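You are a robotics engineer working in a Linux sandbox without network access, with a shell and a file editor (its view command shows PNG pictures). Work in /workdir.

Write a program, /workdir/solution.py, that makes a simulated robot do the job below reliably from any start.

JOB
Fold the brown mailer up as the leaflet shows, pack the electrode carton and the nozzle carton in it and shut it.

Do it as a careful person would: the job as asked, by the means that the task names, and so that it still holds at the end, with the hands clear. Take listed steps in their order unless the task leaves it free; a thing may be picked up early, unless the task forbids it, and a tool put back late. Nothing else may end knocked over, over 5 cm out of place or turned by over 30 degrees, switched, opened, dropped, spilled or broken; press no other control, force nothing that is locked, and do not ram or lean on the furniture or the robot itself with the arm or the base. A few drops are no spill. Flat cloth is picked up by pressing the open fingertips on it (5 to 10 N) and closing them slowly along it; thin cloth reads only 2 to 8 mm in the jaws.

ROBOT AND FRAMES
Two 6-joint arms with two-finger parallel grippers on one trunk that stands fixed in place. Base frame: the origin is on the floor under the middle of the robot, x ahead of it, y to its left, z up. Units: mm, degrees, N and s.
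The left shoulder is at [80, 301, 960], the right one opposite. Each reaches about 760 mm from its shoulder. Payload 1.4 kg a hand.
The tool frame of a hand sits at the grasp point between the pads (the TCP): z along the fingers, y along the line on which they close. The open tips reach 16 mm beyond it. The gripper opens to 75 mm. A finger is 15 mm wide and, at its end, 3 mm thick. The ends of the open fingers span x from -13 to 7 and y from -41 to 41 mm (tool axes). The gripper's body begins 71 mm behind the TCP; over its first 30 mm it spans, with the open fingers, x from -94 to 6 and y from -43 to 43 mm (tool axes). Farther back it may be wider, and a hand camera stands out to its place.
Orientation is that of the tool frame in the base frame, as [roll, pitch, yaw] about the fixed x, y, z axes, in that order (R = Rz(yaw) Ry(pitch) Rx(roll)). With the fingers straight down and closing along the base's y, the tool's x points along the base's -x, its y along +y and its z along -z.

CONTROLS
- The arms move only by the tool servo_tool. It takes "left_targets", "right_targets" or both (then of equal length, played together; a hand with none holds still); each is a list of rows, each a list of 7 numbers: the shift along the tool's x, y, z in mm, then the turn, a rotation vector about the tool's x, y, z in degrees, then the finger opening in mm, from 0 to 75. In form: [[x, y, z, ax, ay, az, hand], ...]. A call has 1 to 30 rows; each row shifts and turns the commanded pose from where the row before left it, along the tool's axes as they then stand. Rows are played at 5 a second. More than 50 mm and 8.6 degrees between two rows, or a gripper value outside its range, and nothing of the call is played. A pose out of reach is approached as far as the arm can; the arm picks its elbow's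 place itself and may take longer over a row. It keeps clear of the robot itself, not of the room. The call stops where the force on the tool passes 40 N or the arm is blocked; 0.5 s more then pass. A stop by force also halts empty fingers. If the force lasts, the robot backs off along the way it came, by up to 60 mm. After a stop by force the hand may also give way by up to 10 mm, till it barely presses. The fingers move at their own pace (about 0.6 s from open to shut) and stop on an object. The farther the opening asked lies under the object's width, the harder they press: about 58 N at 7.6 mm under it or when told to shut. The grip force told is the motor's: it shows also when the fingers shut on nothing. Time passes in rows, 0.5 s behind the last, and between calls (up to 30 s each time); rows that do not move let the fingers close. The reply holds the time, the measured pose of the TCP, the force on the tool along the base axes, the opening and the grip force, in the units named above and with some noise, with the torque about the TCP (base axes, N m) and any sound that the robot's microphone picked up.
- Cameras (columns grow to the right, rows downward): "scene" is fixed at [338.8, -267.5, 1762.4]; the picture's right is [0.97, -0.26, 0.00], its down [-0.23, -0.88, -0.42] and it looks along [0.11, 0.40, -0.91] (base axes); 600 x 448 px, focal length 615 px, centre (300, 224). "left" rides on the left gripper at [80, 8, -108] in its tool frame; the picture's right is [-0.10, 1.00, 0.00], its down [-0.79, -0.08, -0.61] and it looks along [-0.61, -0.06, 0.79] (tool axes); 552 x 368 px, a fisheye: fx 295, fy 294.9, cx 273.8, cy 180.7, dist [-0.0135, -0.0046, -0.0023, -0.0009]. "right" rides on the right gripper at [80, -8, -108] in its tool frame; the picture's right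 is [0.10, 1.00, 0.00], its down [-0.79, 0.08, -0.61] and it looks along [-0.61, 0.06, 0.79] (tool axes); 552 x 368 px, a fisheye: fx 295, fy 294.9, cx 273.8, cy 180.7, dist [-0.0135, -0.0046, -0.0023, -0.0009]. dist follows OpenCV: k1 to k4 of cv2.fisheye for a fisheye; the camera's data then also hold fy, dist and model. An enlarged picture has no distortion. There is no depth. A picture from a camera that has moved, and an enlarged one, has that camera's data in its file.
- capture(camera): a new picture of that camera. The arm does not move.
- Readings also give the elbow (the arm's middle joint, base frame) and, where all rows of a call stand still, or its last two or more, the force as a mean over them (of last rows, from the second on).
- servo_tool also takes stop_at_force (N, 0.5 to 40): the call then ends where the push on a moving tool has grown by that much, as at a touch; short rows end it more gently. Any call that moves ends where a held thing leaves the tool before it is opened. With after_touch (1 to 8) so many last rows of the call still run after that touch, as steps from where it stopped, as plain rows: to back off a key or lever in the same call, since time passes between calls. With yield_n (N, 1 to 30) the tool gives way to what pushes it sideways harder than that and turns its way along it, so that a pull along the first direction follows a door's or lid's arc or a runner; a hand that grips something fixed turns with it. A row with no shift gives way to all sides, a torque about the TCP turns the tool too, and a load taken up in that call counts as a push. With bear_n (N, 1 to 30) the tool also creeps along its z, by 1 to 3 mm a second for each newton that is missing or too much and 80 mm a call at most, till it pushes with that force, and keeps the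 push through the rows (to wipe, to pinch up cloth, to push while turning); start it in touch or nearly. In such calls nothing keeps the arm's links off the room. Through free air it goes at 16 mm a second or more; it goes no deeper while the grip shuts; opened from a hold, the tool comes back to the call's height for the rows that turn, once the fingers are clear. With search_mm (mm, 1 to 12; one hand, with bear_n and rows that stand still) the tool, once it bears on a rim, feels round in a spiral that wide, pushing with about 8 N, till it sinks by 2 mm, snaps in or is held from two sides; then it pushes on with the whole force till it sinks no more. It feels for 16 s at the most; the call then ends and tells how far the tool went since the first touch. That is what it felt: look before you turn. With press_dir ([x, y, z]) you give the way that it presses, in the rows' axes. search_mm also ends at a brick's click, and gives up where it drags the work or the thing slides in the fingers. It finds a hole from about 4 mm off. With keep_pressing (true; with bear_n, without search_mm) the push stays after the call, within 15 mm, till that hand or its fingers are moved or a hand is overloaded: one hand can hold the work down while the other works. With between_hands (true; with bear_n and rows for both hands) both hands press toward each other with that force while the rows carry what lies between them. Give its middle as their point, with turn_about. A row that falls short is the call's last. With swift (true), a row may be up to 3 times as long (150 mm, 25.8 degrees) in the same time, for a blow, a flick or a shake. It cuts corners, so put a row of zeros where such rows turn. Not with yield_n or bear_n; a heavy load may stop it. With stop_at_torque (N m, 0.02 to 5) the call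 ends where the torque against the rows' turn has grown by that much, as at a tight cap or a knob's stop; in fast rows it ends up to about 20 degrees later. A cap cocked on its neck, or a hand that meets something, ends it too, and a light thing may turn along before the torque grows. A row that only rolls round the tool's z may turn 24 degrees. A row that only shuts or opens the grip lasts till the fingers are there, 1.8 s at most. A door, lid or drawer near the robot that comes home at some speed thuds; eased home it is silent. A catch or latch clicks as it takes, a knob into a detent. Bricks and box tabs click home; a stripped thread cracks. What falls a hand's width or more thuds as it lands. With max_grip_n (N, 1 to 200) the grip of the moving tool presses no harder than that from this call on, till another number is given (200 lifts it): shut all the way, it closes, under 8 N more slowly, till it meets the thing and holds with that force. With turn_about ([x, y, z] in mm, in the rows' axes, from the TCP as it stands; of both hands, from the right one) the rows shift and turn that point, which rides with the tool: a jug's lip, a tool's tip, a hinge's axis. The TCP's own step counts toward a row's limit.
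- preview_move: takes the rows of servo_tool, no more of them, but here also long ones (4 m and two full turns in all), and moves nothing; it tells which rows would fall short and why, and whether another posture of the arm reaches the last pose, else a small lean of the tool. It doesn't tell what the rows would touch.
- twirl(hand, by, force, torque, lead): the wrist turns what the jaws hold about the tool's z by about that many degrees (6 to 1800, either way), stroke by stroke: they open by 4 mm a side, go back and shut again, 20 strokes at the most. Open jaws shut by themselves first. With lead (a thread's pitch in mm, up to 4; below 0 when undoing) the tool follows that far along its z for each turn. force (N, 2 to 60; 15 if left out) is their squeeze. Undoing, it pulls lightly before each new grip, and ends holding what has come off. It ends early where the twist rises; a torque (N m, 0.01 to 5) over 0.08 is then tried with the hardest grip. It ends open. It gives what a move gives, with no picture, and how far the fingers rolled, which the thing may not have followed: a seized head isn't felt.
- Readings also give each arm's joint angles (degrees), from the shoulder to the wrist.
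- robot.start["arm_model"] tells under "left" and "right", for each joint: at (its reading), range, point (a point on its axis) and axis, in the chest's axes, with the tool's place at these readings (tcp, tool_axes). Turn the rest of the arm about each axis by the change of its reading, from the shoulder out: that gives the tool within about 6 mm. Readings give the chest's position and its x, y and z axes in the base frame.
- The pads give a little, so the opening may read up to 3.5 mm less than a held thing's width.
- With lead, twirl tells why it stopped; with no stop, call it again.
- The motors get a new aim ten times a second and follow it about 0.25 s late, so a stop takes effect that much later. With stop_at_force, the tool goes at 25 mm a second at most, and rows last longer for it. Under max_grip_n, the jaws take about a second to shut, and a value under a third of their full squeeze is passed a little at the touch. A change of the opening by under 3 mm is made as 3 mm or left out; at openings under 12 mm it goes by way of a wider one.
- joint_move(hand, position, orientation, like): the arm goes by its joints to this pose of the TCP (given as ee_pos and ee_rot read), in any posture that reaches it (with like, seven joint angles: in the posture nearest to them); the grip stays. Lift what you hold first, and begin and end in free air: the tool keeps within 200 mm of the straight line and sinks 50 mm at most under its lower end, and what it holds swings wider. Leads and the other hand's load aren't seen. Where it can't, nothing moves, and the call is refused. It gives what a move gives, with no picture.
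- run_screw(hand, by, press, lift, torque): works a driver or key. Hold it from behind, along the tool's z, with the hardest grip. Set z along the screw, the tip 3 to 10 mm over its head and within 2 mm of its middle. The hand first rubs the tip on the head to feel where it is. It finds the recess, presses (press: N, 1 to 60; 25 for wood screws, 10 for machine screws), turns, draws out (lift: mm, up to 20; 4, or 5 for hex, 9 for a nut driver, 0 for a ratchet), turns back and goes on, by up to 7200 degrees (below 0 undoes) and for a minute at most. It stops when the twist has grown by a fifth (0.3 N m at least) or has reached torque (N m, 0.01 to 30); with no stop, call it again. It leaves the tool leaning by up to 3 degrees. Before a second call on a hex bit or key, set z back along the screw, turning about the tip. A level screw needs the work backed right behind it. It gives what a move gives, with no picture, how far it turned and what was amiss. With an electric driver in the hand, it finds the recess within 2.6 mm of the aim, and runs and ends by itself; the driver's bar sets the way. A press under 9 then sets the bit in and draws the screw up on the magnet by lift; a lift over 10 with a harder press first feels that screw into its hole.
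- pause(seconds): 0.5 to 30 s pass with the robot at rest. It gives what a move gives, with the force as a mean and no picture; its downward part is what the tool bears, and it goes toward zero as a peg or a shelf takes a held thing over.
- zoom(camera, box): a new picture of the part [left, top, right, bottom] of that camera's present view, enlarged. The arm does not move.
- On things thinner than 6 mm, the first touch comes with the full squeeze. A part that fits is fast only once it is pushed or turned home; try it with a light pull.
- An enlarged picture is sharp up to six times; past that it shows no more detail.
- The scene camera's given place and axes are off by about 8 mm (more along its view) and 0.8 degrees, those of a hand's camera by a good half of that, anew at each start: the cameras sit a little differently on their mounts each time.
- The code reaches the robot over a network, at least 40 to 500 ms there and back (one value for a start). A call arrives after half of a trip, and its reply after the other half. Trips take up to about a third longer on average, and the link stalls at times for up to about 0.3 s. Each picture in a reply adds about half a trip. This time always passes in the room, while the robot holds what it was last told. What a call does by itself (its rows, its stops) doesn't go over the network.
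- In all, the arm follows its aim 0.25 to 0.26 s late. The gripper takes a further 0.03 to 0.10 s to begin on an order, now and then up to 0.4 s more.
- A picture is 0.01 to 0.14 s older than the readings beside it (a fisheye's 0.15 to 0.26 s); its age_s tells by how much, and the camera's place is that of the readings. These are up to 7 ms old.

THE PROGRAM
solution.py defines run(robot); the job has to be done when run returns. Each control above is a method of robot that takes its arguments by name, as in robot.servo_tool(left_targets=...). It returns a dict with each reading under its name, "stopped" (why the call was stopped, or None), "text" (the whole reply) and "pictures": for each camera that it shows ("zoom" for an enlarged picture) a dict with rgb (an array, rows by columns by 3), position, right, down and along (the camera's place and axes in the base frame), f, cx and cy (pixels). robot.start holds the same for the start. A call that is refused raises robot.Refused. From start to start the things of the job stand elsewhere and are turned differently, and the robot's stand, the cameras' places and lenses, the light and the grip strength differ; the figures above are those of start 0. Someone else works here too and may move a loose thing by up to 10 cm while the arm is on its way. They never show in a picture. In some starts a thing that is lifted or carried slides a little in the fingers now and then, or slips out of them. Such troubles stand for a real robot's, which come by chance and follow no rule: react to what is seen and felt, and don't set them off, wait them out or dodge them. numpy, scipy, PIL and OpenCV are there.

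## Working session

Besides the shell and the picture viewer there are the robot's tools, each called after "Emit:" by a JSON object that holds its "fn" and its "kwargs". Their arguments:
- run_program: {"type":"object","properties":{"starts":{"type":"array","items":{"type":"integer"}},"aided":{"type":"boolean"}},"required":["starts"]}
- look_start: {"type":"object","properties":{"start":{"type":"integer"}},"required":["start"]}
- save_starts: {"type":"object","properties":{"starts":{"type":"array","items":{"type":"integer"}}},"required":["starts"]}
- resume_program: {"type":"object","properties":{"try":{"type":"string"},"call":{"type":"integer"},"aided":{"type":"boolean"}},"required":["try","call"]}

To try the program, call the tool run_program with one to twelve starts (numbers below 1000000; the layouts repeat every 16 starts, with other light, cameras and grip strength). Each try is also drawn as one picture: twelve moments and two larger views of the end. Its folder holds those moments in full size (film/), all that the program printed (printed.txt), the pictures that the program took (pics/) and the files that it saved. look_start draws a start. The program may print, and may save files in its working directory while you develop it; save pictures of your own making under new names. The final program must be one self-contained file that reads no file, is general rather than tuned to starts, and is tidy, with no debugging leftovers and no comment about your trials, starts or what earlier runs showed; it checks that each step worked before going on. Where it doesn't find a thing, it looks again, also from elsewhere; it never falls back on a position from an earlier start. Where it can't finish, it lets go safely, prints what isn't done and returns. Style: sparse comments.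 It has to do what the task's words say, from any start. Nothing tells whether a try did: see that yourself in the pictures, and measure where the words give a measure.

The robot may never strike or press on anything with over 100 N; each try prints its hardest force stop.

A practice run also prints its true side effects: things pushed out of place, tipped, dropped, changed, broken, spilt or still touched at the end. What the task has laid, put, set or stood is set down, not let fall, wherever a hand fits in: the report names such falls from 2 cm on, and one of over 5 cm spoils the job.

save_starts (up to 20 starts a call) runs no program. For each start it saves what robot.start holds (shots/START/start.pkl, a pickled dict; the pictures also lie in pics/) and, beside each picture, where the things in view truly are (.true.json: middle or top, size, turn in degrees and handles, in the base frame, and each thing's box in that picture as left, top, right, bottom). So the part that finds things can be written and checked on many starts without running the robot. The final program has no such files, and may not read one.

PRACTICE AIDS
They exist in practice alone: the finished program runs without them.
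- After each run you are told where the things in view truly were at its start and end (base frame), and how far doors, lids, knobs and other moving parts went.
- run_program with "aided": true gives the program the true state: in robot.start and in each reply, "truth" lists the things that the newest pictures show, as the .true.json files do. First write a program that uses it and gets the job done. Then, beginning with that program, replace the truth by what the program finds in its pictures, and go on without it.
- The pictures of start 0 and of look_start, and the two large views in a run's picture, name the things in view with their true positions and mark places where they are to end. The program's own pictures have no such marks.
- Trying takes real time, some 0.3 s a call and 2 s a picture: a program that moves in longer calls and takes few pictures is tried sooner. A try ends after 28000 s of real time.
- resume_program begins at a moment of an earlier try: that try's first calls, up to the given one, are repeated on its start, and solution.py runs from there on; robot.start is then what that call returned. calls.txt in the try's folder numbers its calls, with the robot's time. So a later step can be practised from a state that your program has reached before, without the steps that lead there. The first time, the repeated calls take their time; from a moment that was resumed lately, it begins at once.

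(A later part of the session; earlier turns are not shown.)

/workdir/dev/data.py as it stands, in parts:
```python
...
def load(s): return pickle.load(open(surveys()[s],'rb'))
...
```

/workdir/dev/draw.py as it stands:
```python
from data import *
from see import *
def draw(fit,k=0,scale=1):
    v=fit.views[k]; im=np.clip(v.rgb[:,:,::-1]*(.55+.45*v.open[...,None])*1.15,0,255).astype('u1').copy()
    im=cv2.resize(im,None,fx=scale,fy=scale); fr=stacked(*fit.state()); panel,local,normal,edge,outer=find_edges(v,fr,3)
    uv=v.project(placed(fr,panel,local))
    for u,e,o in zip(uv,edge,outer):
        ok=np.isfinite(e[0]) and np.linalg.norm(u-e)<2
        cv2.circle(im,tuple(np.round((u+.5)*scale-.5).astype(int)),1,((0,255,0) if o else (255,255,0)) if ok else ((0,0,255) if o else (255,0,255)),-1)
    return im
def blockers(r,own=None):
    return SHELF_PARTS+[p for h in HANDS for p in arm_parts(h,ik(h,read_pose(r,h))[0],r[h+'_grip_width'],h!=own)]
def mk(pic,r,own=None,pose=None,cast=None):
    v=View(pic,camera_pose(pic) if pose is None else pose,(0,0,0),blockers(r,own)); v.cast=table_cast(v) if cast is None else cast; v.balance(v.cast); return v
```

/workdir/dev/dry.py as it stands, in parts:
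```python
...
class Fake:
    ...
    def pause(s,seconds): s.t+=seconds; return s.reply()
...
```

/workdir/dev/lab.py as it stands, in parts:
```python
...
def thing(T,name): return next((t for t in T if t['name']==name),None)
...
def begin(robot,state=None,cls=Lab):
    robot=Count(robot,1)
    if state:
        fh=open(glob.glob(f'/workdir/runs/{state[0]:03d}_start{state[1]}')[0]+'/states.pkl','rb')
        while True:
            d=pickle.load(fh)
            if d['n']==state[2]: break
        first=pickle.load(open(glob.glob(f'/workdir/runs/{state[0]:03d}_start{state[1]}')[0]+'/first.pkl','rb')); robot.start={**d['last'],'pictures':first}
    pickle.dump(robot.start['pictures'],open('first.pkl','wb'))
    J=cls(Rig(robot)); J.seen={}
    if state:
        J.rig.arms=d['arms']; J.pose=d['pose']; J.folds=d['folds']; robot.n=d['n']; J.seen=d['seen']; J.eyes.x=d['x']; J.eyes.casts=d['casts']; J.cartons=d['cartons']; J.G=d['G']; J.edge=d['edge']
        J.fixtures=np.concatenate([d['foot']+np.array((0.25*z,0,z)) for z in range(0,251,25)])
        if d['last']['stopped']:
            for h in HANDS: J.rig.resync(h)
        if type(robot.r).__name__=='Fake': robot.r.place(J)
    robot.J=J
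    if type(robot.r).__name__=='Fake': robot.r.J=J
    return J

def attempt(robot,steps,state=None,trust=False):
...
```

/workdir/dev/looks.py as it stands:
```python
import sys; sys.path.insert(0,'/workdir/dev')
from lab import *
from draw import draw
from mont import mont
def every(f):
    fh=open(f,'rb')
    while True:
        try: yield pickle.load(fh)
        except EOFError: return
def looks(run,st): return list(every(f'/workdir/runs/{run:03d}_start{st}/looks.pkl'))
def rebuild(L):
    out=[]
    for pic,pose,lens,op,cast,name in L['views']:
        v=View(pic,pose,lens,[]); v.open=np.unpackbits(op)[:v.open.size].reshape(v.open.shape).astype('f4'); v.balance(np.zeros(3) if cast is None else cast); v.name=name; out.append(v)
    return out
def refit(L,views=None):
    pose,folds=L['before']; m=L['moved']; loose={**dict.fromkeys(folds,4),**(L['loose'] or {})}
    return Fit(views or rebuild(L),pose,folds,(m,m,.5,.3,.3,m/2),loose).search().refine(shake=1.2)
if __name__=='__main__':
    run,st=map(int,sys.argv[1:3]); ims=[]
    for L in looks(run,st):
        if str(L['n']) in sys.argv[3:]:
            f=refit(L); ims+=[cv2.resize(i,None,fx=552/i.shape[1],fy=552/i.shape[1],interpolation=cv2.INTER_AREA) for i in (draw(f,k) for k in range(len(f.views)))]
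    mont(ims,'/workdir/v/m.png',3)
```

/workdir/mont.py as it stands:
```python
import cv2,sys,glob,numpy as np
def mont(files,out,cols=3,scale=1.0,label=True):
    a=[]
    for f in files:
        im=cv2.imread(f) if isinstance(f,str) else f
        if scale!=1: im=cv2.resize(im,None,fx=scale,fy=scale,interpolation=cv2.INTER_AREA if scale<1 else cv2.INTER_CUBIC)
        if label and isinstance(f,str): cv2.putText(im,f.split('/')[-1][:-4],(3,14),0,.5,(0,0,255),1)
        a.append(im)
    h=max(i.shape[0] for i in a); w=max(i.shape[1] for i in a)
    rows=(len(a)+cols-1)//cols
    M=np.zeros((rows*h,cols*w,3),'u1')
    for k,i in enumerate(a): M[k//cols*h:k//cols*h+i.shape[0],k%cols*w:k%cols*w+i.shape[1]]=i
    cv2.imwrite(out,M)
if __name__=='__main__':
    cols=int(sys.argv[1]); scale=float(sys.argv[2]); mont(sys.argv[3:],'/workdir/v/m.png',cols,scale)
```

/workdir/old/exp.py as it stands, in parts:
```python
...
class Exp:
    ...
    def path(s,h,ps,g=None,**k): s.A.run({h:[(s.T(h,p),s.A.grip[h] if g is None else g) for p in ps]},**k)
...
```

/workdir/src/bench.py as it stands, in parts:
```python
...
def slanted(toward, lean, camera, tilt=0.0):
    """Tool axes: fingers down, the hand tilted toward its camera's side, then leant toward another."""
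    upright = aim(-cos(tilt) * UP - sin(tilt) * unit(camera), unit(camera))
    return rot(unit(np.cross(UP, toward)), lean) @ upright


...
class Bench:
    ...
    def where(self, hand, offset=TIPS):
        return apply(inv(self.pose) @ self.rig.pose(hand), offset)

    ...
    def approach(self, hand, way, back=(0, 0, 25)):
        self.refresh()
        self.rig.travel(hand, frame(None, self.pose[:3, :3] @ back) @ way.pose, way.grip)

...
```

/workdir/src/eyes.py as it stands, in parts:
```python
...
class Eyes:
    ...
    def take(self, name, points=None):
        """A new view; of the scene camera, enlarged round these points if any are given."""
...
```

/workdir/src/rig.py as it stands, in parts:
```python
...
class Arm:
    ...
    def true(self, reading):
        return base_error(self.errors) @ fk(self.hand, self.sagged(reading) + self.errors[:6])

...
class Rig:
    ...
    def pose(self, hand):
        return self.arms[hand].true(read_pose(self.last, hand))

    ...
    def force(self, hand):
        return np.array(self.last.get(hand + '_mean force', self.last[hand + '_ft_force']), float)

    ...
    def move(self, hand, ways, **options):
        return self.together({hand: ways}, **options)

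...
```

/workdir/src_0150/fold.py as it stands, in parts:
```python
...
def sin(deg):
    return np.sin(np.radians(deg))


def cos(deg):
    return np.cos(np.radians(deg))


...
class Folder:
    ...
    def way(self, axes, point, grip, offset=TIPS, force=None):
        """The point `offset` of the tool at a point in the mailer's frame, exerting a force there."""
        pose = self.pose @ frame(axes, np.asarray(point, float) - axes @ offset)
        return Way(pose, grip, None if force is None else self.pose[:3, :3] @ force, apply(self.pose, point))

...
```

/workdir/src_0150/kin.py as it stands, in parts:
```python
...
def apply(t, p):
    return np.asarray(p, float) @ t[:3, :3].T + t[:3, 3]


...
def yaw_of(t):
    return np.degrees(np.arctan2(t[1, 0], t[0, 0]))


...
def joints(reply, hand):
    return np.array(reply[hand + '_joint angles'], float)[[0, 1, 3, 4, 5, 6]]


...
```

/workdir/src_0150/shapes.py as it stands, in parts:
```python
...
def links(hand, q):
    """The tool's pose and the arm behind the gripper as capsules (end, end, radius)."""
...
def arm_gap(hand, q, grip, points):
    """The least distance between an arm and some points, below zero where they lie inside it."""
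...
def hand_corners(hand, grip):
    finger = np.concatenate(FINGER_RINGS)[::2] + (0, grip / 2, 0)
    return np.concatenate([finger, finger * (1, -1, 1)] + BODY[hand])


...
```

```bash
cd /workdir; for s in 28 31 33 37; do echo $s; grep -E "^[0-9]+ (edge|up) |^edge at" runs/067_start$s/log.txt | sed 's/g[0-9.]*\/[0-9]*//; s/  */ /g' | cut -d' ' -f2- | paste - - - | cut -c1-170; done
cat > solution.py <<'E'
import sys; sys.path.insert(0,'/workdir/dev')
from lab import *
def exp(J):
    rig=J.rig; hand='right'; out=-Y; grip=30; J.eyes.take('scene')
    pad=(0.5,np.sign(slanted(out,0,-X)[:,1]@out)*grip/2,TIP)
    def ang():
        t=thing(rig.last['truth'],'brown mailer front wall'); return t['now'] if t else -9
    for lean,push,press,fast in ((16,14,6,0),(16,14,12,0),(16,14,12,1),(5,14,12,0),(5,14,12,1),(5,7,8,0),(16,7,8,0),(10,22,16,0),(-3,14,12,0)):
        def at(angle,gap,push,press):
            along=cos(angle)*out+sin(angle)*UP
            return J.way(slanted(out,lean,-X),np.r_[25,-51.5,.5]+(59.5+gap)*along,grip,pad,-push*along-press*UP)
        if not 'first' in dir(): J.approach(hand,at(0,7,0,0)); first=1
        rig.move(hand,[at(0,9,0,-15),at(0,7,0,6)],step=10,hold=1); txt=[]
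        def rec(): w=J.where(hand,pad); f=rig.force(hand)@J.pose[:3,:3]; txt.append('%.0f,%.1f[%.0f,%.0f]%.1f'%(w[1],w[2],f[1],f[2],59.5*sin(ang())))
        rec(); rig.move(hand,[at(0,7,0,press),at(0,0,push,press)],step=7,hold=1); rec()
        if fast: rig.move(hand,[at(0,0,push,0),at(6,0,push,0)],step=20); rec(); rig.robot.pause(seconds=2); rig.move(hand,[at(6,0,push,0)]); rec()
        else:
            for a,p in ((0,press/2),(0,0),(2,0),(4,0),(6,0)): rig.move(hand,[at(a,0,push,p)],step=20); rec()
        print(lean,push,press,fast,*txt)
        rig.move(hand,[at(4,0,2,0),at(6,12,0,0)],step=12)
def run(robot):
    attempt(robot,[exp][0],(67,33,150)); print(open('log.txt').read())
E
```

```text
28
edge l [ 19 258 0] [-1 11 6] 	up l [ 22 204 116] [-3 2 0] lid=1.9	at 5.7
edge l [ 19 256 0] [ 3 10 5] 	up l [ 20 214 119] [-4 4 0] 1,-2/0/0 tuck=5.4 lid=30.2 back=13.8	at 26.2
edge r [ 26 -106 0] [ -2 -10 2] 	up r [ 30 -65 35] [ 2 0 -1] 0,0/0/0 	at 2.0
edge r [ 27 -106 0] [ 2 -9 2] 	up r [ 30 -66 36] [-1 0 -1] 	at 2.0
edge r [ 26 -106 1] [ -2 -10 3] 	up r [ 30 -66 35] [ 2 0 -1] 	at 2.1
edge r [ 26 -106 1] [ -2 -10 2] 	up r [ 30 -66 35] [ 1 0 -1] 	at 2.3
edge r [ 27 -106 0] [ 0 -10 5] 	up r [ 30 -65 37] [-1 -1 0] 	at 2.4
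31
edge l [ 18 259 1] [ 2 10 5] 	up l [ 23 204 116] [-3 2 0] 	at 1.3
edge l [ 18 257 0] [-2 10 2] 	up l [ 22 206 116] [-3 2 0] lid=4.2	at 7.0
edge l [ 18 256 0] [-2 11 6] 	up l [ 19 213 117] [-3 4 1] tuck=5.3 lid=30.7 back=14.1	at 27.0
edge r [ 23 -107 2] [ -2 -10 1] 	up r [ 30 -66 39] [ 0 0 -1] 	at 1.3
edge r [ 25 -107 1] [ -1 -10 3] 0,-1/0/0 	up r [ 28 -67 39] [ 0 -1 -1] 	at 2.3
edge r [ 24 -107 1] [ -3 -10 1] 	up r [ 28 -68 38] [ 0 0 -1] 	at 2.9
edge r [ 24 -107 2] [ 0 -9 0] 	up r [ 27 -68 38] [ 0 0 -1] 	at 2.3
edge r [ 23 -107 1] [ 1 -9 3] 	up r [ 27 -68 38] [ 1 0 -1] 	at 2.3
33
edge l [ 17 259 0] [-1 12 4] 	up l [ 21 204 116] [-3 2 0] 	at 0.1
edge l [ 17 258 0] [-1 11 6] 0,0/0/0 	up l [ 20 204 116] [-4 2 0] 	at -3.3
edge l [ 17 258 0] [-1 11 5] 	up l [ 21 205 117] [-3 1 0] 	at 2.3
edge l [ 17 258 0] [ 3 11 5] 	up l [ 17 216 119] [-2 4 0] tuck=5.6 lid=29.3 back=13.4	at 23.4
edge r [ 26 -106 2] [ -2 -11 0] 	up r [ 30 -64 36] [ 0 0 -1] 0,2/0/0 	at 2.5
edge r [ 26 -106 2] [ 3 -8 0] 	up r [ 30 -63 38] [-1 -1 0] 0,2/0/0 	at 2.9
edge r [ 26 -106 2] [ -2 -10 0] 	up r [ 29 -64 36] [ 1 0 -1] 	at 3.2
edge r [ 23 -106 1] [ -2 -11 4] 	up r [ 29 -63 36] [ 0 0 -1] 	at 3.2
edge r [ 24 -106 2] [ 0 -11 1] 	up r [ 28 -62 36] [ 0 0 -1] 0,2/0/0 	at 2.1
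37
edge l [ 17 260 1] [ 0 10 4] 	up l [ 21 205 116] [-3 1 0] 	at 0.1
edge l [ 17 259 1] [ 2 10 2] 	up l [ 22 205 115] [-2 1 0] 	at 0.7
edge l [ 17 259 1] [-2 10 4] 	up l [ 22 205 116] [-2 1 0] 	at 1.3
edge l [ 17 259 1] [0 9 3] 	up l [ 22 204 116] [-2 1 0] lid=2.2	at 6.2
edge l [ 16 258 1] [ 2 10 4] 	up l [ 17 216 118] [-3 5 1] tuck=5.6 lid=29.8 back=13.7	at 27.0
edge r [ 26 -107 2] [ 0 -10 1] 	up r [ 33 -67 41] [ 2 1 -1] 	at 0.3
edge r [ 26 -107 2] [ 3 -9 2] 	up r [ 34 -66 40] [ 0 0 -2] 	at 0.3
edge r [ 27 -107 2] [-1 -9 2] 	up r [ 34 -66 41] [-1 0 0] 	at 0.5
edge r [ 26 -107 2] [ -2 -10 2] 	up r [ 34 -65 42] [ 0 0 -1] 	at 0.7
edge r [ 26 -107 2] [-2 -9 1] 	up r [ 33 -65 40] [ 0 0 -1] 0,0/0/0 	at 0.7
```

Emit:
{"fn": "resume_program", "kwargs": {"try": "runs/067_start33", "call": 150, "aided": true}}

```text
start 33: the program ran to its end; ended at 303 s after 2 calls; force stops 0; side effects: sp box is still touched; picture: runs/068_start33/film.png
truly, at the start (base frame, mm): brown mailer middle [435.0, -82.0, 741.0], turned -62.0 degrees; electrode carton middle [583.0, 248.0, 748.0], turned 35.0 degrees; brown mailer inside top [439.0, -80.0, 743.0], turned -62.0 degrees; nozzle carton middle [577.0, -315.0, 748.0], turned -31.0 degrees; brown mailer left inner wall middle [350.0, 80.0, 741.0], turned to -0.0 degrees (shut 90.0, open 0.0); brown mailer left wall top middle [365.0, 51.0, 741.0], turned to -0.0 degrees (shut 90.0, open 0.0); brown mailer left outer wall middle [380.0, 22.0, 741.0], turned to -0.0 degrees (shut 90.0, open 0.0); brown mailer left front ear middle [315.0, -24.0, 741.0], turned to -0.0 degrees (shut 90.0, open 0.0); brown mailer left back ear middle [456.0, 50.0, 741.0], turned to 0.0 degrees (shut 90.0, open 0.0);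 brown mailer left lid wing middle [532.0, 80.0, 741.0], turned to 0.0 degrees (shut 90.0, open 0.0); brown mailer front wall middle [364.0, -120.0, 741.0], turned to 0.0 degrees (shut 90.0, open 0.0); brown mailer back wall middle [507.0, -45.0, 741.0], turned to -0.0 degrees (shut 90.0, open 0.0); brown mailer lid middle [577.0, -8.0, 741.0], turned to -0.0 degrees (shut 90.0, open 0.0); brown mailer right front ear middle [415.0, -214.0, 741.0], turned to -0.0 degrees (shut 90.0, open 0.0); brown mailer tuck flap middle [644.0, 28.0, 741.0], turned to -0.0 degrees (shut 90.0, open 0.0); brown mailer right outer wall middle [490.0, -187.0, 741.0], turned to -0.0 degrees (shut 90.0, open 0.0)
truly, at the end (base frame, mm): brown mailer middle [383.0, -45.0, 741.0], turned -4.0 degrees; electrode carton middle [399.0, 382.0, 748.0], turned -1.0 degrees; brown mailer inside top [383.0, -41.0, 743.0], turned -4.0 degrees; nozzle carton middle [391.0, -387.0, 748.0], turned -1.0 degrees; brown mailer front wall middle [378.0, -125.0, 742.0], turned to 0.3 degrees (shut 90.0, open 0.0); brown mailer back wall middle [387.0, 9.0, 771.0], turned to 85.3 degrees (shut 90.0, open 0.0); brown mailer right front ear middle [485.0, -131.0, 742.0], turned to 0.1 degrees (shut 90.0, open 0.0); brown mailer lid middle [387.0, 17.0, 850.0], turned to -1.5 degrees (shut 90.0, open 0.0); brown mailer right back ear middle [490.0, 16.0, 768.0], turned to -39.9 degrees (shut 90.0, open 0.0); brown mailer right outer wall middle [501.0, -53.0, 742.0], turned to 0.1 degrees (shut 90.0, open 0.0); brown mailer left back ear middle [286.0, 31.0, 768.0], turned to -39.9 degrees (shut 90.0, open 0.0); brown mailer left outer wall middle [265.0, -36.0, 742.0], turned to 0.0 degrees (shut 90.0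, open 0.0); brown mailer right lid wing middle [486.0, 10.0, 850.0], turned to 0.2 degrees (shut 90.0, open 0.0); brown mailer left front ear middle [270.0, -116.0, 742.0], turned to 0.3 degrees (shut 90.0, open 0.0); brown mailer right wall top middle [534.0, -55.0, 742.0], turned to -0.0 degrees (shut 90.0, open 0.0); brown mailer left lid wing middle [289.0, 24.0, 850.0], turned to 0.2 degrees (shut 90.0, open 0.0)
truly, parts that move: brown mailer left inner wall turns from 90 (shut) to 0 (open) degrees: -0 at the start, -0 to -0 on the way, -0 at the end; brown mailer left wall top turns from 90 (shut) to 0 (open) degrees: -0 at the start, -0 to -0 on the way, -0 at the end; brown mailer left outer wall turns from 90 (shut) to 0 (open) degrees: -0 at the start, -0 to 0.1 on the way, 0 at the end; brown mailer left front ear turns from 90 (shut) to 0 (open) degrees: -0 at the start, -0 to 0.3 on the way, 0.3 at the end; brown mailer left back ear turns from 90 (shut) to 0 (open) degrees: 0 at the start, -72.4 to 0.2 on the way, -39.9 at the end; brown mailer left lid wing turns from 90 (shut) to 0 (open) degrees: 0 at the start, 0 to 0.3 on the way, 0.2 at the end; brown mailer front wall turns from 90 (shut) to 0 (open) degrees: 0 at the start, 0 to 0.3 on the way, 0.3 at the end; brown mailer back wall turns from 90 (shut) to 0 (open) degrees: -0 at the start, -0 to 159.2 on the way, 85.3 at the end
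rig.Trouble: the right hand was stopped on its way
== <function exp at 0x7f0c5c142840> 150
INTERRUPTED None [('right hand out of reach, approached as far as the arm can', 'row 2 (row 2: the arm would meet the other arm; short by 27.0 mm and 0.0 degrees)')]
Traceback (most recent call last):
  File "/workdir/dev/lab.py", line 99, in attempt
    getattr(J,step)() if isinstance(step,str) else step(J)
                                                   ~~~~^^^
  File "solution.py", line 12, in exp
    if not 'first' in dir(): J.approach(hand,at(0,7,0,0)); first=1
                             ~~~~~~~~~~^^^^^^^^^^^^^^^^^^
  File "/workdir/src/bench.py", line 82, in approach
    self.rig.travel(hand, frame(None, self.pose[:3, :3] @ back) @ way.pose, way.grip)
    ~~~~~~~~~~~~~~~^^^^^^^^^^^^^^^^^^^^^^^^^^^^^^^^^^^^^^^^^^^^^^^^^^^^^^^^^^^^^^^^^^
  File "/workdir/src/rig.py", line 219, in travel
    raise Trouble(f'the {hand} hand was stopped on its way')
rig.Trouble: the right hand was stopped on its way
```

```bash
cd /workdir; sed -n '1,2p;145,151p' runs/067_start33/calls.txt; sed -i 's/robot=Count(robot,1)/robot=Count(robot,0)/' dev/lab.py; sed -i "s/; print(open('log.txt').read())/; print(open('log.txt').read()[-2400:])/" solution.py
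```

```text
1 3.2 s servo_tool
2 4.8 s servo_tool
145 288.0 s zoom
146 288.1 s capture
147 290.3 s servo_tool
148 297.9 s servo_tool
149 300.4 s servo_tool
150 301.6 s servo_tool
151 303.2 s servo_tool
```

Emit:
{"fn": "resume_program", "kwargs": {"try": "runs/067_start33", "call": 149, "aided": true}}

```text
start 33: the program ran to its end; ended at 376 s after 70 calls; force stops 0; side effects: sp box is still touched; sp box front is still touched; picture: runs/069_start33/film.png
truly, at the start (base frame, mm): brown mailer middle [435.0, -82.0, 741.0], turned -62.0 degrees; electrode carton middle [583.0, 248.0, 748.0], turned 35.0 degrees; brown mailer inside top [439.0, -80.0, 743.0], turned -62.0 degrees; nozzle carton middle [577.0, -315.0, 748.0], turned -31.0 degrees; brown mailer left inner wall middle [350.0, 80.0, 741.0], turned to -0.0 degrees (shut 90.0, open 0.0); brown mailer left wall top middle [365.0, 51.0, 741.0], turned to -0.0 degrees (shut 90.0, open 0.0); brown mailer left outer wall middle [380.0, 22.0, 741.0], turned to -0.0 degrees (shut 90.0, open 0.0); brown mailer left front ear middle [315.0, -24.0, 741.0], turned to -0.0 degrees (shut 90.0, open 0.0); brown mailer left back ear middle [456.0, 50.0, 741.0], turned to 0.0 degrees (shut 90.0, open 0.0); brown mailer left lid wing middle [532.0, 80.0, 741.0], turned to 0.0 degrees (shut 90.0, open 0.0); brown mailer front wall middle [364.0, -120.0, 741.0], turned to 0.0 degrees (shut 90.0, open 0.0); brown mailer back wall middle [507.0, -45.0, 741.0], turned to -0.0 degrees (shut 90.0, open 0.0); brown mailer lid middle [577.0, -8.0, 741.0], turned to -0.0 degrees (shut 90.0, open 0.0); brown mailer right front ear middle [415.0, -214.0, 741.0], turned to -0.0 degrees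 (shut 90.0, open 0.0); brown mailer tuck flap middle [644.0, 28.0, 741.0], turned to -0.0 degrees (shut 90.0, open 0.0); brown mailer right outer wall middle [490.0, -187.0, 741.0], turned to -0.0 degrees (shut 90.0, open 0.0)
truly, at the end (base frame, mm): brown mailer middle [383.0, -45.0, 741.0], turned -4.0 degrees; electrode carton middle [399.0, 382.0, 748.0], turned -1.0 degrees; brown mailer inside top [384.0, -41.0, 743.0], turned -4.0 degrees; nozzle carton middle [391.0, -387.0, 748.0], turned -1.0 degrees; brown mailer front wall middle [378.0, -125.0, 741.0], turned to 0.0 degrees (shut 90.0, open 0.0); brown mailer back wall middle [387.0, 9.0, 771.0], turned to 85.1 degrees (shut 90.0, open 0.0); brown mailer right front ear middle [485.0, -132.0, 742.0], turned to 0.1 degrees (shut 90.0, open 0.0); brown mailer lid middle [388.0, 17.0, 850.0], turned to -1.5 degrees (shut 90.0, open 0.0); brown mailer right back ear middle [490.0, 16.0, 768.0], turned to -39.8 degrees (shut 90.0, open 0.0); brown mailer right outer wall middle [501.0, -53.0, 742.0], turned to 0.1 degrees (shut 90.0, open 0.0); brown mailer left back ear middle [286.0, 30.0, 768.0], turned to -39.8 degrees (shut 90.0, open 0.0); brown mailer left outer wall middle [266.0, -37.0, 742.0], turned to 0.0 degrees (shut 90.0, open 0.0); brown mailer right lid wing middle [486.0, 10.0, 850.0], turned to 0.2 degrees (shut 90.0, open 0.0); brown mailer left front ear middle [271.0, -117.0, 742.0], turned to 0.3 degrees (shut 90.0, open 0.0); brown mailer right wall top middle [534.0, -55.0, 742.0], turned to -0.0 degrees (shut 90.0, open 0.0); brown mailer left lid wing middle [289.0, 24.0, 850.0], turned to 0.2 degrees (shut 90.0, open 0.0)
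truly, parts that move: brown mailer left inner wall turns from 90 (shut) to 0 (open) degrees: -0 at the start, -0 to -0 on the way, -0 at the end; brown mailer left wall top turns from 90 (shut) to 0 (open) degrees: -0 at the start, -0 to -0 on the way, -0 at the end; brown mailer left outer wall turns from 90 (shut) to 0 (open) degrees: -0 at the start, -0 to 0.1 on the way, 0 at the end; brown mailer left front ear turns from 90 (shut) to 0 (open) degrees: -0 at the start, -0 to 0.3 on the way, 0.3 at the end; brown mailer left back ear turns from 90 (shut) to 0 (open) degrees: 0 at the start, -72.4 to 0.2 on the way, -39.8 at the end; brown mailer left lid wing turns from 90 (shut) to 0 (open) degrees: 0 at the start, 0 to 0.3 on the way, 0.2 at the end; brown mailer front wall turns from 90 (shut) to 0 (open) degrees: 0 at the start, 0 to 5.2 on the way, 0 at the end; brown mailer back wall turns from 90 (shut) to 0 (open) degrees: -0 at the start, -0 to 159.2 on the way, 85.1 at the end
step:220/376s
as the arm can', 'row 1 (row 1: the arm would meet the other arm; short by 15.0 mm and 3.0 degrees)')]
INTERRUPTED None [('right hand out of reach, approached as far as the arm can', 'row 1 (row 1: the arm would meet the other arm; short by 17.0 mm and 4.0 degrees)')]
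INTERRUPTED None [('right hand out of reach, approached as far as the arm can', 'row 1 (row 1: the arm would meet the other arm; short by 16.0 mm and 4.0 degrees)')]
INTERRUPTED None [('right hand out of reach, approached as far as the arm can', 'row 1 (row 1: the arm would meet the other arm; short by 18.0 mm and 4.0 degrees)')]
INTERRUPTED None [('right hand out of reach, approached as far as the arm can', 'row 1 (row 1: the arm would meet the other arm; short by 18.0 mm and 4.0 degrees)')]
10 22 16 0 -113,-3.5[-1,30]0.0 -108,-6.2[-12,34]0.0 -108,-6.1[-14,35]0.0 -108,-6.1[-14,35]0.0 -108,-5.6[-13,34]0.0 -108,-5.6[-13,34]0.0 -108,-5.6[-13,34]0.0
INTERRUPTED None [('right hand out of reach, approached as far as the arm can', 'row 3 (row 3: the arm would meet the other arm; short by 1.0 mm and 5.0 degrees)')]
INTERRUPTED None [('right hand out of reach, approached as far as the arm can', 'row 1 (row 1: the arm would meet the other arm; short by 6.0 mm and 5.0 degrees)')]
INTERRUPTED None [('right hand out of reach, approached as far as the arm can', 'row 1 (row 1: the arm would meet the other arm; short by 17.0 mm and 1.0 degrees)')]
INTERRUPTED None [('right hand out of reach, approached as far as the arm can', 'row 1 (row 1: the arm would meet the other arm; short by 17.0 mm and 1.0 degrees)')]
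INTERRUPTED None [('right hand out of reach, approached as far as the arm can', 'row 1 (row 1: the arm would meet the other arm; short by 18.0 mm and 1.0 degrees)')]
INTERRUPTED None [('right hand out of reach, approached as far as the arm can', 'row 1 (row 1: the arm would meet the other arm; short by 18.0 mm and 1.0 degrees)')]
INTERRUPTED None [('right hand out of reach, approached as far as the arm can', 'row 1 (row 1: the arm would meet the other arm; short by 18.0 mm and 1.0 degrees)')]
-3 14 12 0 -109,-0.1[-5,11]0.0 -109,-0.1[-6,10]0.0 -109,-0.1[-5,10]0.0 -109,-0.1[-6,10]0.0 -109,-0.1[-6,11]0.0 -109,-0.1[-6,12]0.0 -109,-0.1[-5,11]0.0
INTERRUPTED None [('right hand out of reach, approached as far as the arm can', 'row 1 (row 1: the arm would meet the other arm; short by 3.0 mm and 5.0 degrees)')]
```

```bash
cd /workdir; grep -v INTERR runs/069_start33/log.txt; grep -c INTERR runs/069_start33/log.txt;  grep -n INTERR runs/069_start33/log.txt | head -3 | cut -c1-200; cat runs/069_start33/calls.txt | head -3
```

```text
== <function exp at 0x7f89e123a840> 150
16 14 6 0 -119,0.0[-0,10]0.3 -106,1.1[-9,5]0.0 -106,1.5[-11,2]0.0 -106,1.8[-9,1]0.0 -106,2.1[-10,-1]0.2 -106,3.8[-9,-2]1.8 -106,4.6[-9,-1]2.9
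16 14 12 0 -120,0.0[-2,10]1.2 -107,0.3[-11,13]1.0 -106,1.4[-10,4]1.0 -106,3.1[-7,-1]1.8 -106,3.4[-7,-3]2.3 -106,4.0[-6,-2]3.0 -106,6.2[-8,-1]5.4
16 14 12 1 -119,-0.0[-1,9]0.8 -109,0.2[-11,13]0.8 -106,6.3[-8,-1]4.8 -106,6.4[-8,-2]4.9
5 14 12 0 -119,-0.3[-0,7]0.0 -116,-0.5[-8,11]0.0 -116,-0.5[-8,12]0.0 -116,-0.5[-7,12]0.0 -116,-0.5[-7,12]0.0 -116,-0.4[-7,12]0.0 -116,-0.4[-7,12]0.0
5 14 12 1 -110,-0.9[-3,17]0.0 -110,-1.9[-3,25]0.0 -110,-1.9[-3,25]0.0 -110,-1.9[-3,25]0.0
5 7 8 0 -112,-2.7[-2,27]0.0 -112,-3.1[-2,28]0.0 -112,-3.1[-2,29]0.0 -112,-3.1[-2,29]0.0 -112,-3.1[-2,30]0.0 -112,-3.1[-2,28]0.0 -112,-3.1[-2,29]0.0
16 7 8 0 -113,-3.5[-4,28]0.0 -110,-4.5[-11,32]0.0 -109,-1.7[-10,30]0.0 -109,-1.1[-10,25]0.0 -109,-0.8[-8,21]0.0 -109,-0.5[-9,18]0.0 -109,-0.3[-8,16]0.0
10 22 16 0 -113,-3.5[-1,30]0.0 -108,-6.2[-12,34]0.0 -108,-6.1[-14,35]0.0 -108,-6.1[-14,35]0.0 -108,-5.6[-13,34]0.0 -108,-5.6[-13,34]0.0 -108,-5.6[-13,34]0.0
-3 14 12 0 -109,-0.1[-5,11]0.0 -109,-0.1[-6,10]0.0 -109,-0.1[-5,10]0.0 -109,-0.1[-6,10]0.0 -109,-0.1[-6,11]0.0 -109,-0.1[-6,12]0.0 -109,-0.1[-5,11]0.0
32
5:INTERRUPTED None [('right hand out of reach, approached as far as the arm can', 'row 5 (row 5: the arm would meet the other arm; short by 7.0 mm and 1.0 degrees)')]
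6:INTERRUPTED None [('right hand out of reach, approached as far as the arm can', 'row 1 (row 1: the arm would meet the other arm; short by 19.0 mm and 4.0 degrees)')]
7:INTERRUPTED None [('right hand out of reach, approached as far as the arm can', 'row 1 (row 1: the arm would meet the other arm; short by 20.0 mm and 4.0 degrees)')]
1 3.2 s servo_tool
2 4.8 s servo_tool
3 4.9 s capture
```

```bash
cd /workdir; cat > solution.py <<'E'
import sys; sys.path.insert(0,'/workdir/dev')
from lab import *
def exp(J):
    rig=J.rig; hand='right'; out=-Y; grip=30; J.eyes.take('scene'); lean=16
    pad=(0.5,np.sign(slanted(out,0,-X)[:,1]@out)*grip/2,TIP)
    def ang():
        t=thing(rig.last['truth'],'brown mailer front wall'); return t['now'] if t else -9
    def at(angle,gap,push,press):
        along=cos(angle)*out+sin(angle)*UP
        return J.way(slanted(out,lean,-X),np.r_[25,-51.5,.5]+(59.5+gap)*along,grip,pad,-push*along-press*UP)
    J.approach(hand,at(0,7,0,0))
    for seq in ([(4,14),(4,17),(4,20),(4,23),(4,26)],[(4,14),(4,11),(4,8),(4,6),(4,4)],[(a,12) for a in (3,6,9,12,15,18,21,24,27,30,34,38)]):
        rig.move(hand,[at(0,9,0,-15),at(0,7,0,6)],step=10,hold=1); txt=[]
        def rec(k): w=J.where(hand,pad); f=rig.force(hand)@J.pose[:3,:3]; txt.append('%s:%.0f,%.1f[%.0f,%.0f]%.1f'%(k,w[1],w[2],f[1],f[2],59.5*sin(ang())))
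        rig.move(hand,[at(0,7,0,6),at(0,0,14,6)],step=7,hold=1); rec('')
        for a,p in seq: rig.move(hand,[at(a,0,p,0)],step=20); rec('%d/%d'%(a,p))
        print(*txt)
        rig.move(hand,[at(a,0,2,0),at(a+2,12,0,0)],step=12)
def run(robot):
    attempt(robot,[exp][0],(67,33,150)); print(open('log.txt').read()[-1500:])
E
```

```text
(no output)
```

Emit:
{"fn": "resume_program", "kwargs": {"try": "runs/067_start33", "call": 149, "aided": true}}

```text
start 33: the program ran to its end; ended at 334 s after 33 calls; force stops 1, the hardest at 40 N; side effects: sp box is still touched; picture: runs/070_start33/film.png
truly, at the start (base frame, mm): brown mailer middle [435.0, -82.0, 741.0], turned -62.0 degrees; electrode carton middle [583.0, 248.0, 748.0], turned 35.0 degrees; brown mailer inside top [439.0, -80.0, 743.0], turned -62.0 degrees; nozzle carton middle [577.0, -315.0, 748.0], turned -31.0 degrees; brown mailer left inner wall middle [350.0, 80.0, 741.0], turned to -0.0 degrees (shut 90.0, open 0.0); brown mailer left wall top middle [365.0, 51.0, 741.0], turned to -0.0 degrees (shut 90.0, open 0.0); brown mailer left outer wall middle [380.0, 22.0, 741.0], turned to -0.0 degrees (shut 90.0, open 0.0); brown mailer left front ear middle [315.0, -24.0, 741.0], turned to -0.0 degrees (shut 90.0, open 0.0); brown mailer left back ear middle [456.0, 50.0, 741.0], turned to 0.0 degrees (shut 90.0, open 0.0); brown mailer left lid wing middle [532.0, 80.0, 741.0], turned to 0.0 degrees (shut 90.0, open 0.0); brown mailer front wall middle [364.0, -120.0, 741.0], turned to 0.0 degrees (shut 90.0, open 0.0); brown mailer back wall middle [507.0, -45.0, 741.0], turned to -0.0 degrees (shut 90.0, open 0.0); brown mailer lid middle [577.0,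 -8.0, 741.0], turned to -0.0 degrees (shut 90.0, open 0.0); brown mailer right front ear middle [415.0, -214.0, 741.0], turned to -0.0 degrees (shut 90.0, open 0.0); brown mailer tuck flap middle [644.0, 28.0, 741.0], turned to -0.0 degrees (shut 90.0, open 0.0); brown mailer right outer wall middle [490.0, -187.0, 741.0], turned to -0.0 degrees (shut 90.0, open 0.0)
truly, at the end (base frame, mm): brown mailer middle [384.0, -27.0, 741.0], turned 0.0 degrees; electrode carton middle [399.0, 382.0, 748.0], turned -1.0 degrees; brown mailer inside top [384.0, -23.0, 743.0], turned 0.0 degrees; nozzle carton middle [391.0, -387.0, 748.0], turned -1.0 degrees; brown mailer back wall middle [384.0, 27.0, 771.0], turned to 85.2 degrees (shut 90.0, open 0.0); brown mailer front wall middle [383.0, -108.0, 741.0], turned to 0.0 degrees (shut 90.0, open 0.0); brown mailer lid middle [384.0, 35.0, 850.0], turned to -1.3 degrees (shut 90.0, open 0.0); brown mailer right outer wall middle [502.0, -28.0, 742.0], turned to 0.1 degrees (shut 90.0, open 0.0); brown mailer right front ear middle [491.0, -107.0, 742.0], turned to 0.1 degrees (shut 90.0, open 0.0); brown mailer left outer wall middle [266.0, -26.0, 742.0], turned to 0.1 degrees (shut 90.0, open 0.0); brown mailer left back ear middle [282.0, 42.0, 768.0], turned to -39.8 degrees (shut 90.0, open 0.0); brown mailer right lid wing middle [483.0, 34.0, 850.0], turned to 0.2 degrees (shut 90.0, open 0.0); brown mailer right wall top middle [535.0, -28.0, 742.0], turned to -0.1 degrees (shut 90.0, open 0.0); brown mailer left front ear middle [276.0, -106.0, 742.0], turned to 0.3 degrees (shut 90.0, open 0.0); brown mailer left lid wing middle [286.0, 35.0, 850.0], turned to 0.2 degrees (shut 90.0, open 0.0); brown mailer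 left wall top middle [233.0, -26.0, 742.0], turned to 0.0 degrees (shut 90.0, open 0.0)
truly, parts that move: brown mailer left inner wall turns from 90 (shut) to 0 (open) degrees: -0 at the start, -0 to -0 on the way, -0 at the end; brown mailer left wall top turns from 90 (shut) to 0 (open) degrees: -0 at the start, -0 to -0 on the way, 0 at the end; brown mailer left outer wall turns from 90 (shut) to 0 (open) degrees: -0 at the start, -0 to 0.9 on the way, 0.1 at the end; brown mailer left front ear turns from 90 (shut) to 0 (open) degrees: -0 at the start, -0 to 0.3 on the way, 0.3 at the end; brown mailer left back ear turns from 90 (shut) to 0 (open) degrees: 0 at the start, -39.9 to 0 on the way, -39.8 at the end; brown mailer left lid wing turns from 90 (shut) to 0 (open) degrees: 0 at the start, 0 to 0.2 on the way, 0.2 at the end; brown mailer front wall turns from 90 (shut) to 0 (open) degrees: 0 at the start, 0 to 3.3 on the way, 0 at the end; brown mailer back wall turns from 90 (shut) to 0 (open) degrees: -0 at the start, -0 to 85.7 on the way, 85.2 at the end
step:183/334s
== <function exp at 0x7f1b5003bb00> 150
INTERRUPTED stopped in row 1 (left hand): the force on the tool passed its limit at 40 N (the readings are from after the stop); the commanded pose is now the measured one []
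:-106,1.0[-10,8]-0.0 4/14:-106,3.8[-9,-1]1.8 4/17:-105,4.5[-11,-1]2.6 4/20:-104,5.3[-13,-0]3.4 4/23:-101,5.5[-13,-1]3.0 4/26:-102,5.5[0,-0]0.4
:-92,2.1[-2,0]0.0 4/14:-79,12.8[1,-2]0.2 4/11:-83,12.4[0,-0]0.2 4/8:-89,10.0[2,-0]0.2 4/6:-93,9.1[0,-0]0.2 4/4:-98,7.5[1,-1]0.2
:-89,2.6[-3,1]0.1 3/12:-85,8.9[-1,-0]-0.0 6/12:-83,12.0[-0,-1]0.0 9/12:-83,14.3[-0,-2]0.0 12/12:-82,16.7[0,-1]0.0 15/12:-82,19.0[-1,-1]0.0 18/12:-81,22.4[-0,-0]0.0 21/12:-80,24.3[-0,-1]0.0 24/12:-80,27.0[-1,-1]0.0 27/12:-80,30.0[1,-1]0.0 30/12:-79,31.3[1,-1]0.0 34/12:-79,34.8[-1,-0]0.0 38/12:-77,36.8[-0,-2]0.0
```

```bash
cd /workdir; python3 - <<'E'
s=open('solution.py').read()
s=s.replace("([(4,14),(4,17),(4,20),(4,23),(4,26)],[(4,14),(4,11),(4,8),(4,6),(4,4)],[(a,12)","([(4,14),(4,11),(4,8),(4,6),(4,4),(4,2)],[(a,12)")
open('solution.py','w').write(s)
E
```

```text
(no output)
```

Emit:
{"fn": "resume_program", "kwargs": {"try": "runs/067_start33", "call": 149, "aided": true}}

```text
start 33: the program ran to its end; ended at 326 s after 26 calls; force stops 0; side effects: sp box is still touched; picture: runs/071_start33/film.png
truly, at the start (base frame, mm): brown mailer middle [435.0, -82.0, 741.0], turned -62.0 degrees; electrode carton middle [583.0, 248.0, 748.0], turned 35.0 degrees; brown mailer inside top [439.0, -80.0, 743.0], turned -62.0 degrees; nozzle carton middle [577.0, -315.0, 748.0], turned -31.0 degrees; brown mailer left inner wall middle [350.0, 80.0, 741.0], turned to -0.0 degrees (shut 90.0, open 0.0); brown mailer left wall top middle [365.0, 51.0, 741.0], turned to -0.0 degrees (shut 90.0, open 0.0); brown mailer left outer wall middle [380.0, 22.0, 741.0], turned to -0.0 degrees (shut 90.0, open 0.0); brown mailer left front ear middle [315.0, -24.0, 741.0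], turned to -0.0 degrees (shut 90.0, open 0.0); brown mailer left back ear middle [456.0, 50.0, 741.0], turned to 0.0 degrees (shut 90.0, open 0.0); brown mailer left lid wing middle [532.0, 80.0, 741.0], turned to 0.0 degrees (shut 90.0, open 0.0); brown mailer front wall middle [364.0, -120.0, 741.0], turned to 0.0 degrees (shut 90.0, open 0.0); brown mailer back wall middle [507.0, -45.0, 741.0], turned to -0.0 degrees (shut 90.0, open 0.0); brown mailer lid middle [577.0, -8.0, 741.0], turned to -0.0 degrees (shut 90.0, open 0.0); brown mailer right front ear middle [415.0, -214.0, 741.0], turned to -0.0 degrees (shut 90.0, open 0.0); brown mailer tuck flap middle [644.0, 28.0, 741.0], turned to -0.0 degrees (shut 90.0, open 0.0); brown mailer right outer wall middle [490.0, -187.0, 741.0], turned to -0.0 degrees (shut 90.0, open 0.0)
truly, at the end (base frame, mm): brown mailer middle [383.0, -44.0, 741.0], turned -4.0 degrees; electrode carton middle [399.0, 382.0, 748.0], turned -1.0 degrees; brown mailer inside top [384.0, -40.0, 743.0], turned -4.0 degrees; nozzle carton middle [391.0, -387.0, 748.0], turned -1.0 degrees; brown mailer back wall middle [387.0, 9.0, 771.0], turned to 85.2 degrees (shut 90.0, open 0.0); brown mailer front wall middle [378.0, -125.0, 746.0], turned to 8.1 degrees (shut 90.0, open 0.0); brown mailer right front ear middle [485.0, -131.0, 745.0], turned to 0.1 degrees (shut 90.0, open 0.0); brown mailer lid middle [388.0, 17.0, 850.0], turned to -1.5 degrees (shut 90.0, open 0.0); brown mailer right back ear middle [490.0, 17.0, 768.0], turned to -39.8 degrees (shut 90.0, open 0.0); brown mailer right outer wall middle [501.0, -52.0, 742.0], turned to 0.1 degrees (shut 90.0, open 0.0); brown mailer left back ear middle [286.0, 31.0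, 768.0], turned to -39.8 degrees (shut 90.0, open 0.0); brown mailer left outer wall middle [266.0, -36.0, 742.0], turned to 0.0 degrees (shut 90.0, open 0.0); brown mailer right lid wing middle [486.0, 11.0, 850.0], turned to 0.2 degrees (shut 90.0, open 0.0); brown mailer right wall top middle [534.0, -55.0, 742.0], turned to -0.0 degrees (shut 90.0, open 0.0); brown mailer left front ear middle [271.0, -116.0, 746.0], turned to 0.3 degrees (shut 90.0, open 0.0); brown mailer left lid wing middle [289.0, 24.0, 850.0], turned to 0.2 degrees (shut 90.0, open 0.0)
truly, parts that move: brown mailer left inner wall turns from 90 (shut) to 0 (open) degrees: -0 at the start, -0 to -0 on the way, -0 at the end; brown mailer left wall top turns from 90 (shut) to 0 (open) degrees: -0 at the start, -0 to -0 on the way, -0 at the end; brown mailer left outer wall turns from 90 (shut) to 0 (open) degrees: -0 at the start, -0 to -0 on the way, 0 at the end; brown mailer left front ear turns from 90 (shut) to 0 (open) degrees: -0 at the start, -0 to 0.3 on the way, 0.3 at the end; brown mailer left back ear turns from 90 (shut) to 0 (open) degrees: 0 at the start, -39.9 to 0 on the way, -39.8 at the end; brown mailer left lid wing turns from 90 (shut) to 0 (open) degrees: 0 at the start, 0 to 0.2 on the way, 0.2 at the end; brown mailer front wall turns from 90 (shut) to 0 (open) degrees: 0 at the start, 0 to 28 on the way, 8.1 at the end; brown mailer back wall turns from 90 (shut) to 0 (open) degrees: -0 at the start, -0 to 85.3 on the way, 85.2 at the end
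step:176/326s
== <function exp at 0x7f937de3fb00> 150
:-106,1.2[-10,4]0.1 4/14:-106,3.6[-9,-1]1.7 4/11:-107,3.6[-6,-0]2.1 4/8:-108,4.1[-5,-1]2.7 4/6:-109,4.4[-3,-0]3.1 4/4:-109,3.0[-1,-1]1.8 4/2:-110,2.8[0,-1]1.0
:-106,1.2[-11,8]0.8 3/12:-107,3.1[-8,-2]1.8 6/12:-107,5.1[-8,-3]4.2 9/12:-107,7.9[-8,-2]7.3 12/12:-106,9.8[-6,-3]8.5 15/12:-106,12.2[-5,-4]10.7 18/12:-106,14.5[-6,-4]13.2 21/12:-106,16.1[-7,-4]14.9 24/12:-105,18.7[-7,-4]17.6 27/12:-104,21.6[-7,-4]20.4 30/12:-103,22.7[-7,-3]21.6 34/12:-102,26.6[-7,-2]25.7 38/12:-100,29.1[-6,-3]27.9
```

```bash
cd /workdir; cat > /tmp/a.py <<'E'
import sys; sys.path.insert(0,'/workdir/dev')
from looks import *
S=list(every('runs/067_start40/states.pkl'))
for d in S[-4:]:
    r=d['last']; print(d['n'],d['pose'][:2,3],round(yaw_of(d['pose'])),r['right_ee_pos'],r['right_ee_rot'],joints(r,'right'),r['right_elbow'],d['arms']['right'].command[:3,3])
r=S[-1]['last']; t,c=links('right',joints(r,'right'))
for a,b,rad in c: print(a,b,rad)
print(arm_gap('right',joints(r,'right'),75,SHELF)); print(apply(t,hand_corners('right',75)).min(0))
print(sorted(glob.glob('runs/067_start40/pics/*png')))
E
python3 /tmp/a.py | cut -c1-900 | sed 's/runs.067_start40.pics.//g'
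```

```text
53 [319.5 145.5] 64 [221.0, -515.9, 950.6] [-177.8, 2.5, 157.2] [-48.7   5.3 105.4  66.1  90.8 -25.9] [88.9, -333.0, 1223.2] [ 220.1 -516.4  949.6]
54 [319.5 145.5] 64 [200.6, 124.2, 932.0] [176.3, 1.6, -177.3] [66.5 41.7 58.4 75.9 89.8 63.8] [138.0, -120.0, 1157.1] [201.1 123.3 931.5]
55 [319.5 145.5] 64 [200.6, 124.2, 932.0] [176.3, 1.6, -177.3] [66.5 41.7 58.4 75.9 89.8 63.8] [138.0, -120.0, 1157.1] [201.1 123.3 931.5]
56 [319.5 145.5] 64 [-16.2, 122.0, 944.2] [174.2, 10.0, -173.4] [ 98.4  30.   73.8  70.6 100.2  90.8] [38.1, -150.0, 1189.0] [-26.2 122.2 892.1]
[   8.2  113.2 1064.6] [  -0.1  107.  1114.8] 31
[  -0.1  107.  1114.8] [ -10.3  176.  1121.6] 34
[  15.8  102.1 1188.5] [ -13.9   97.7 1188.5] 38
[   0.9   99.9 1188.5] [  -8.1  161.2 1120.2] 25
[  37.8 -149.6 1238.6] [   0.9   99.9 1188.5] 38
[  57.6 -146.7 1188.6] [  18.  -152.6 1188.6] 52
50.0
[-138.1   52.2  923.4]
['000_left.png', '000_right.png', '000_scene.png', '003_scene.png', '005_left.png', '008_left.png', '010_left.png', '014_right.png', '017_scene.png', '018_zoom.png', '021_left.png', '023_left.png', '026_left.png', '030_right.png', '032_right.png', '035_right.png', '038_zoom.png', '039_scene.png', '041_left.png', '044_zoom.png', '046_left.png', '049_left.png', '051_left.png', 'runs/067_start4
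```

View /workdir/runs/067_start40/film.png

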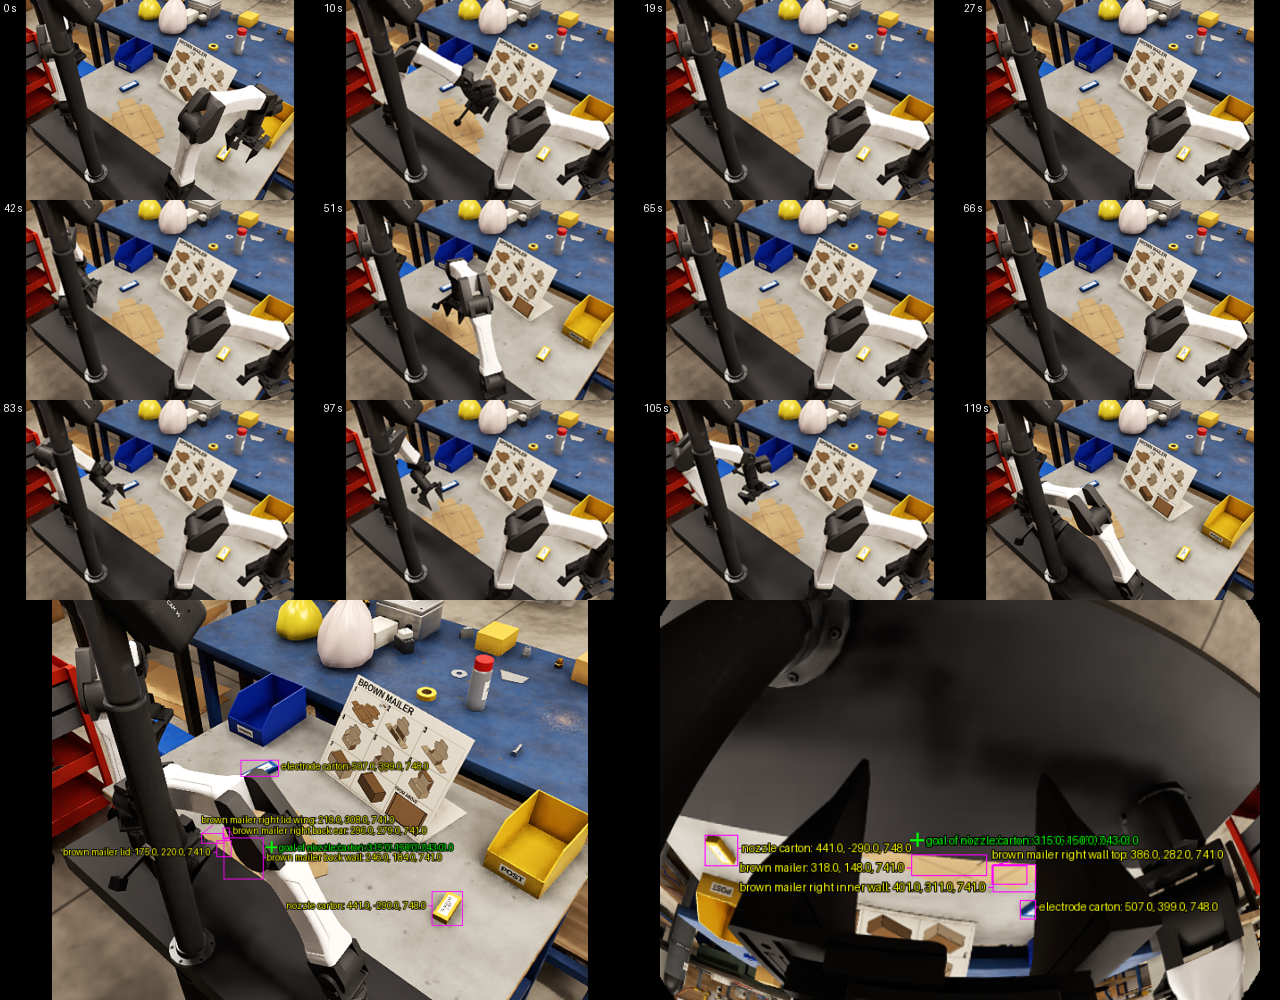

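```bash
cd /workdir; python3 mont.py 5 0.6 $(ls runs/067_start40/pics/*.png | sed -n '4,24p' | grep -v -E "017|038|039|041|044"| head -15); python3 - <<'E'
import pickle,sys; sys.path.insert(0,'/workdir/dev')
from lab import *
import json
for s in range(16):
    j=json.load(open(f'/workdir/shots/{s}/pics/000_scene.true.json')); T=j if isinstance(j,list) else j['things']; m=thing(T,'brown mailer')
    print(s,m and (np.round(m['centre'][:2]).tolist(),round(m['yaw'])),end='; ')
E
```

```text
0 ([453.0, 150.0], -125); 1 ([435.0, -82.0], -62); 2 ([494.0, 38.0], -121); 3 ([460.0, 28.0], -92); 4 ([472.0, 30.0], -98); 5 ([306.0, 29.0], -108); 6 ([417.0, -25.0], -127); 7 ([483.0, 33.0], -94); 8 ([318.0, 148.0], 63); 9 ([399.0, -125.0], -9); 10 ([491.0, 46.0], -165); 11 ([367.0, -92.0], -83); 12 ([420.0, 16.0], -111); 13 ([407.0, 25.0], -79); 14 ([374.0, 60.0], -86); 15 ([372.0, -27.0], -117); 
```

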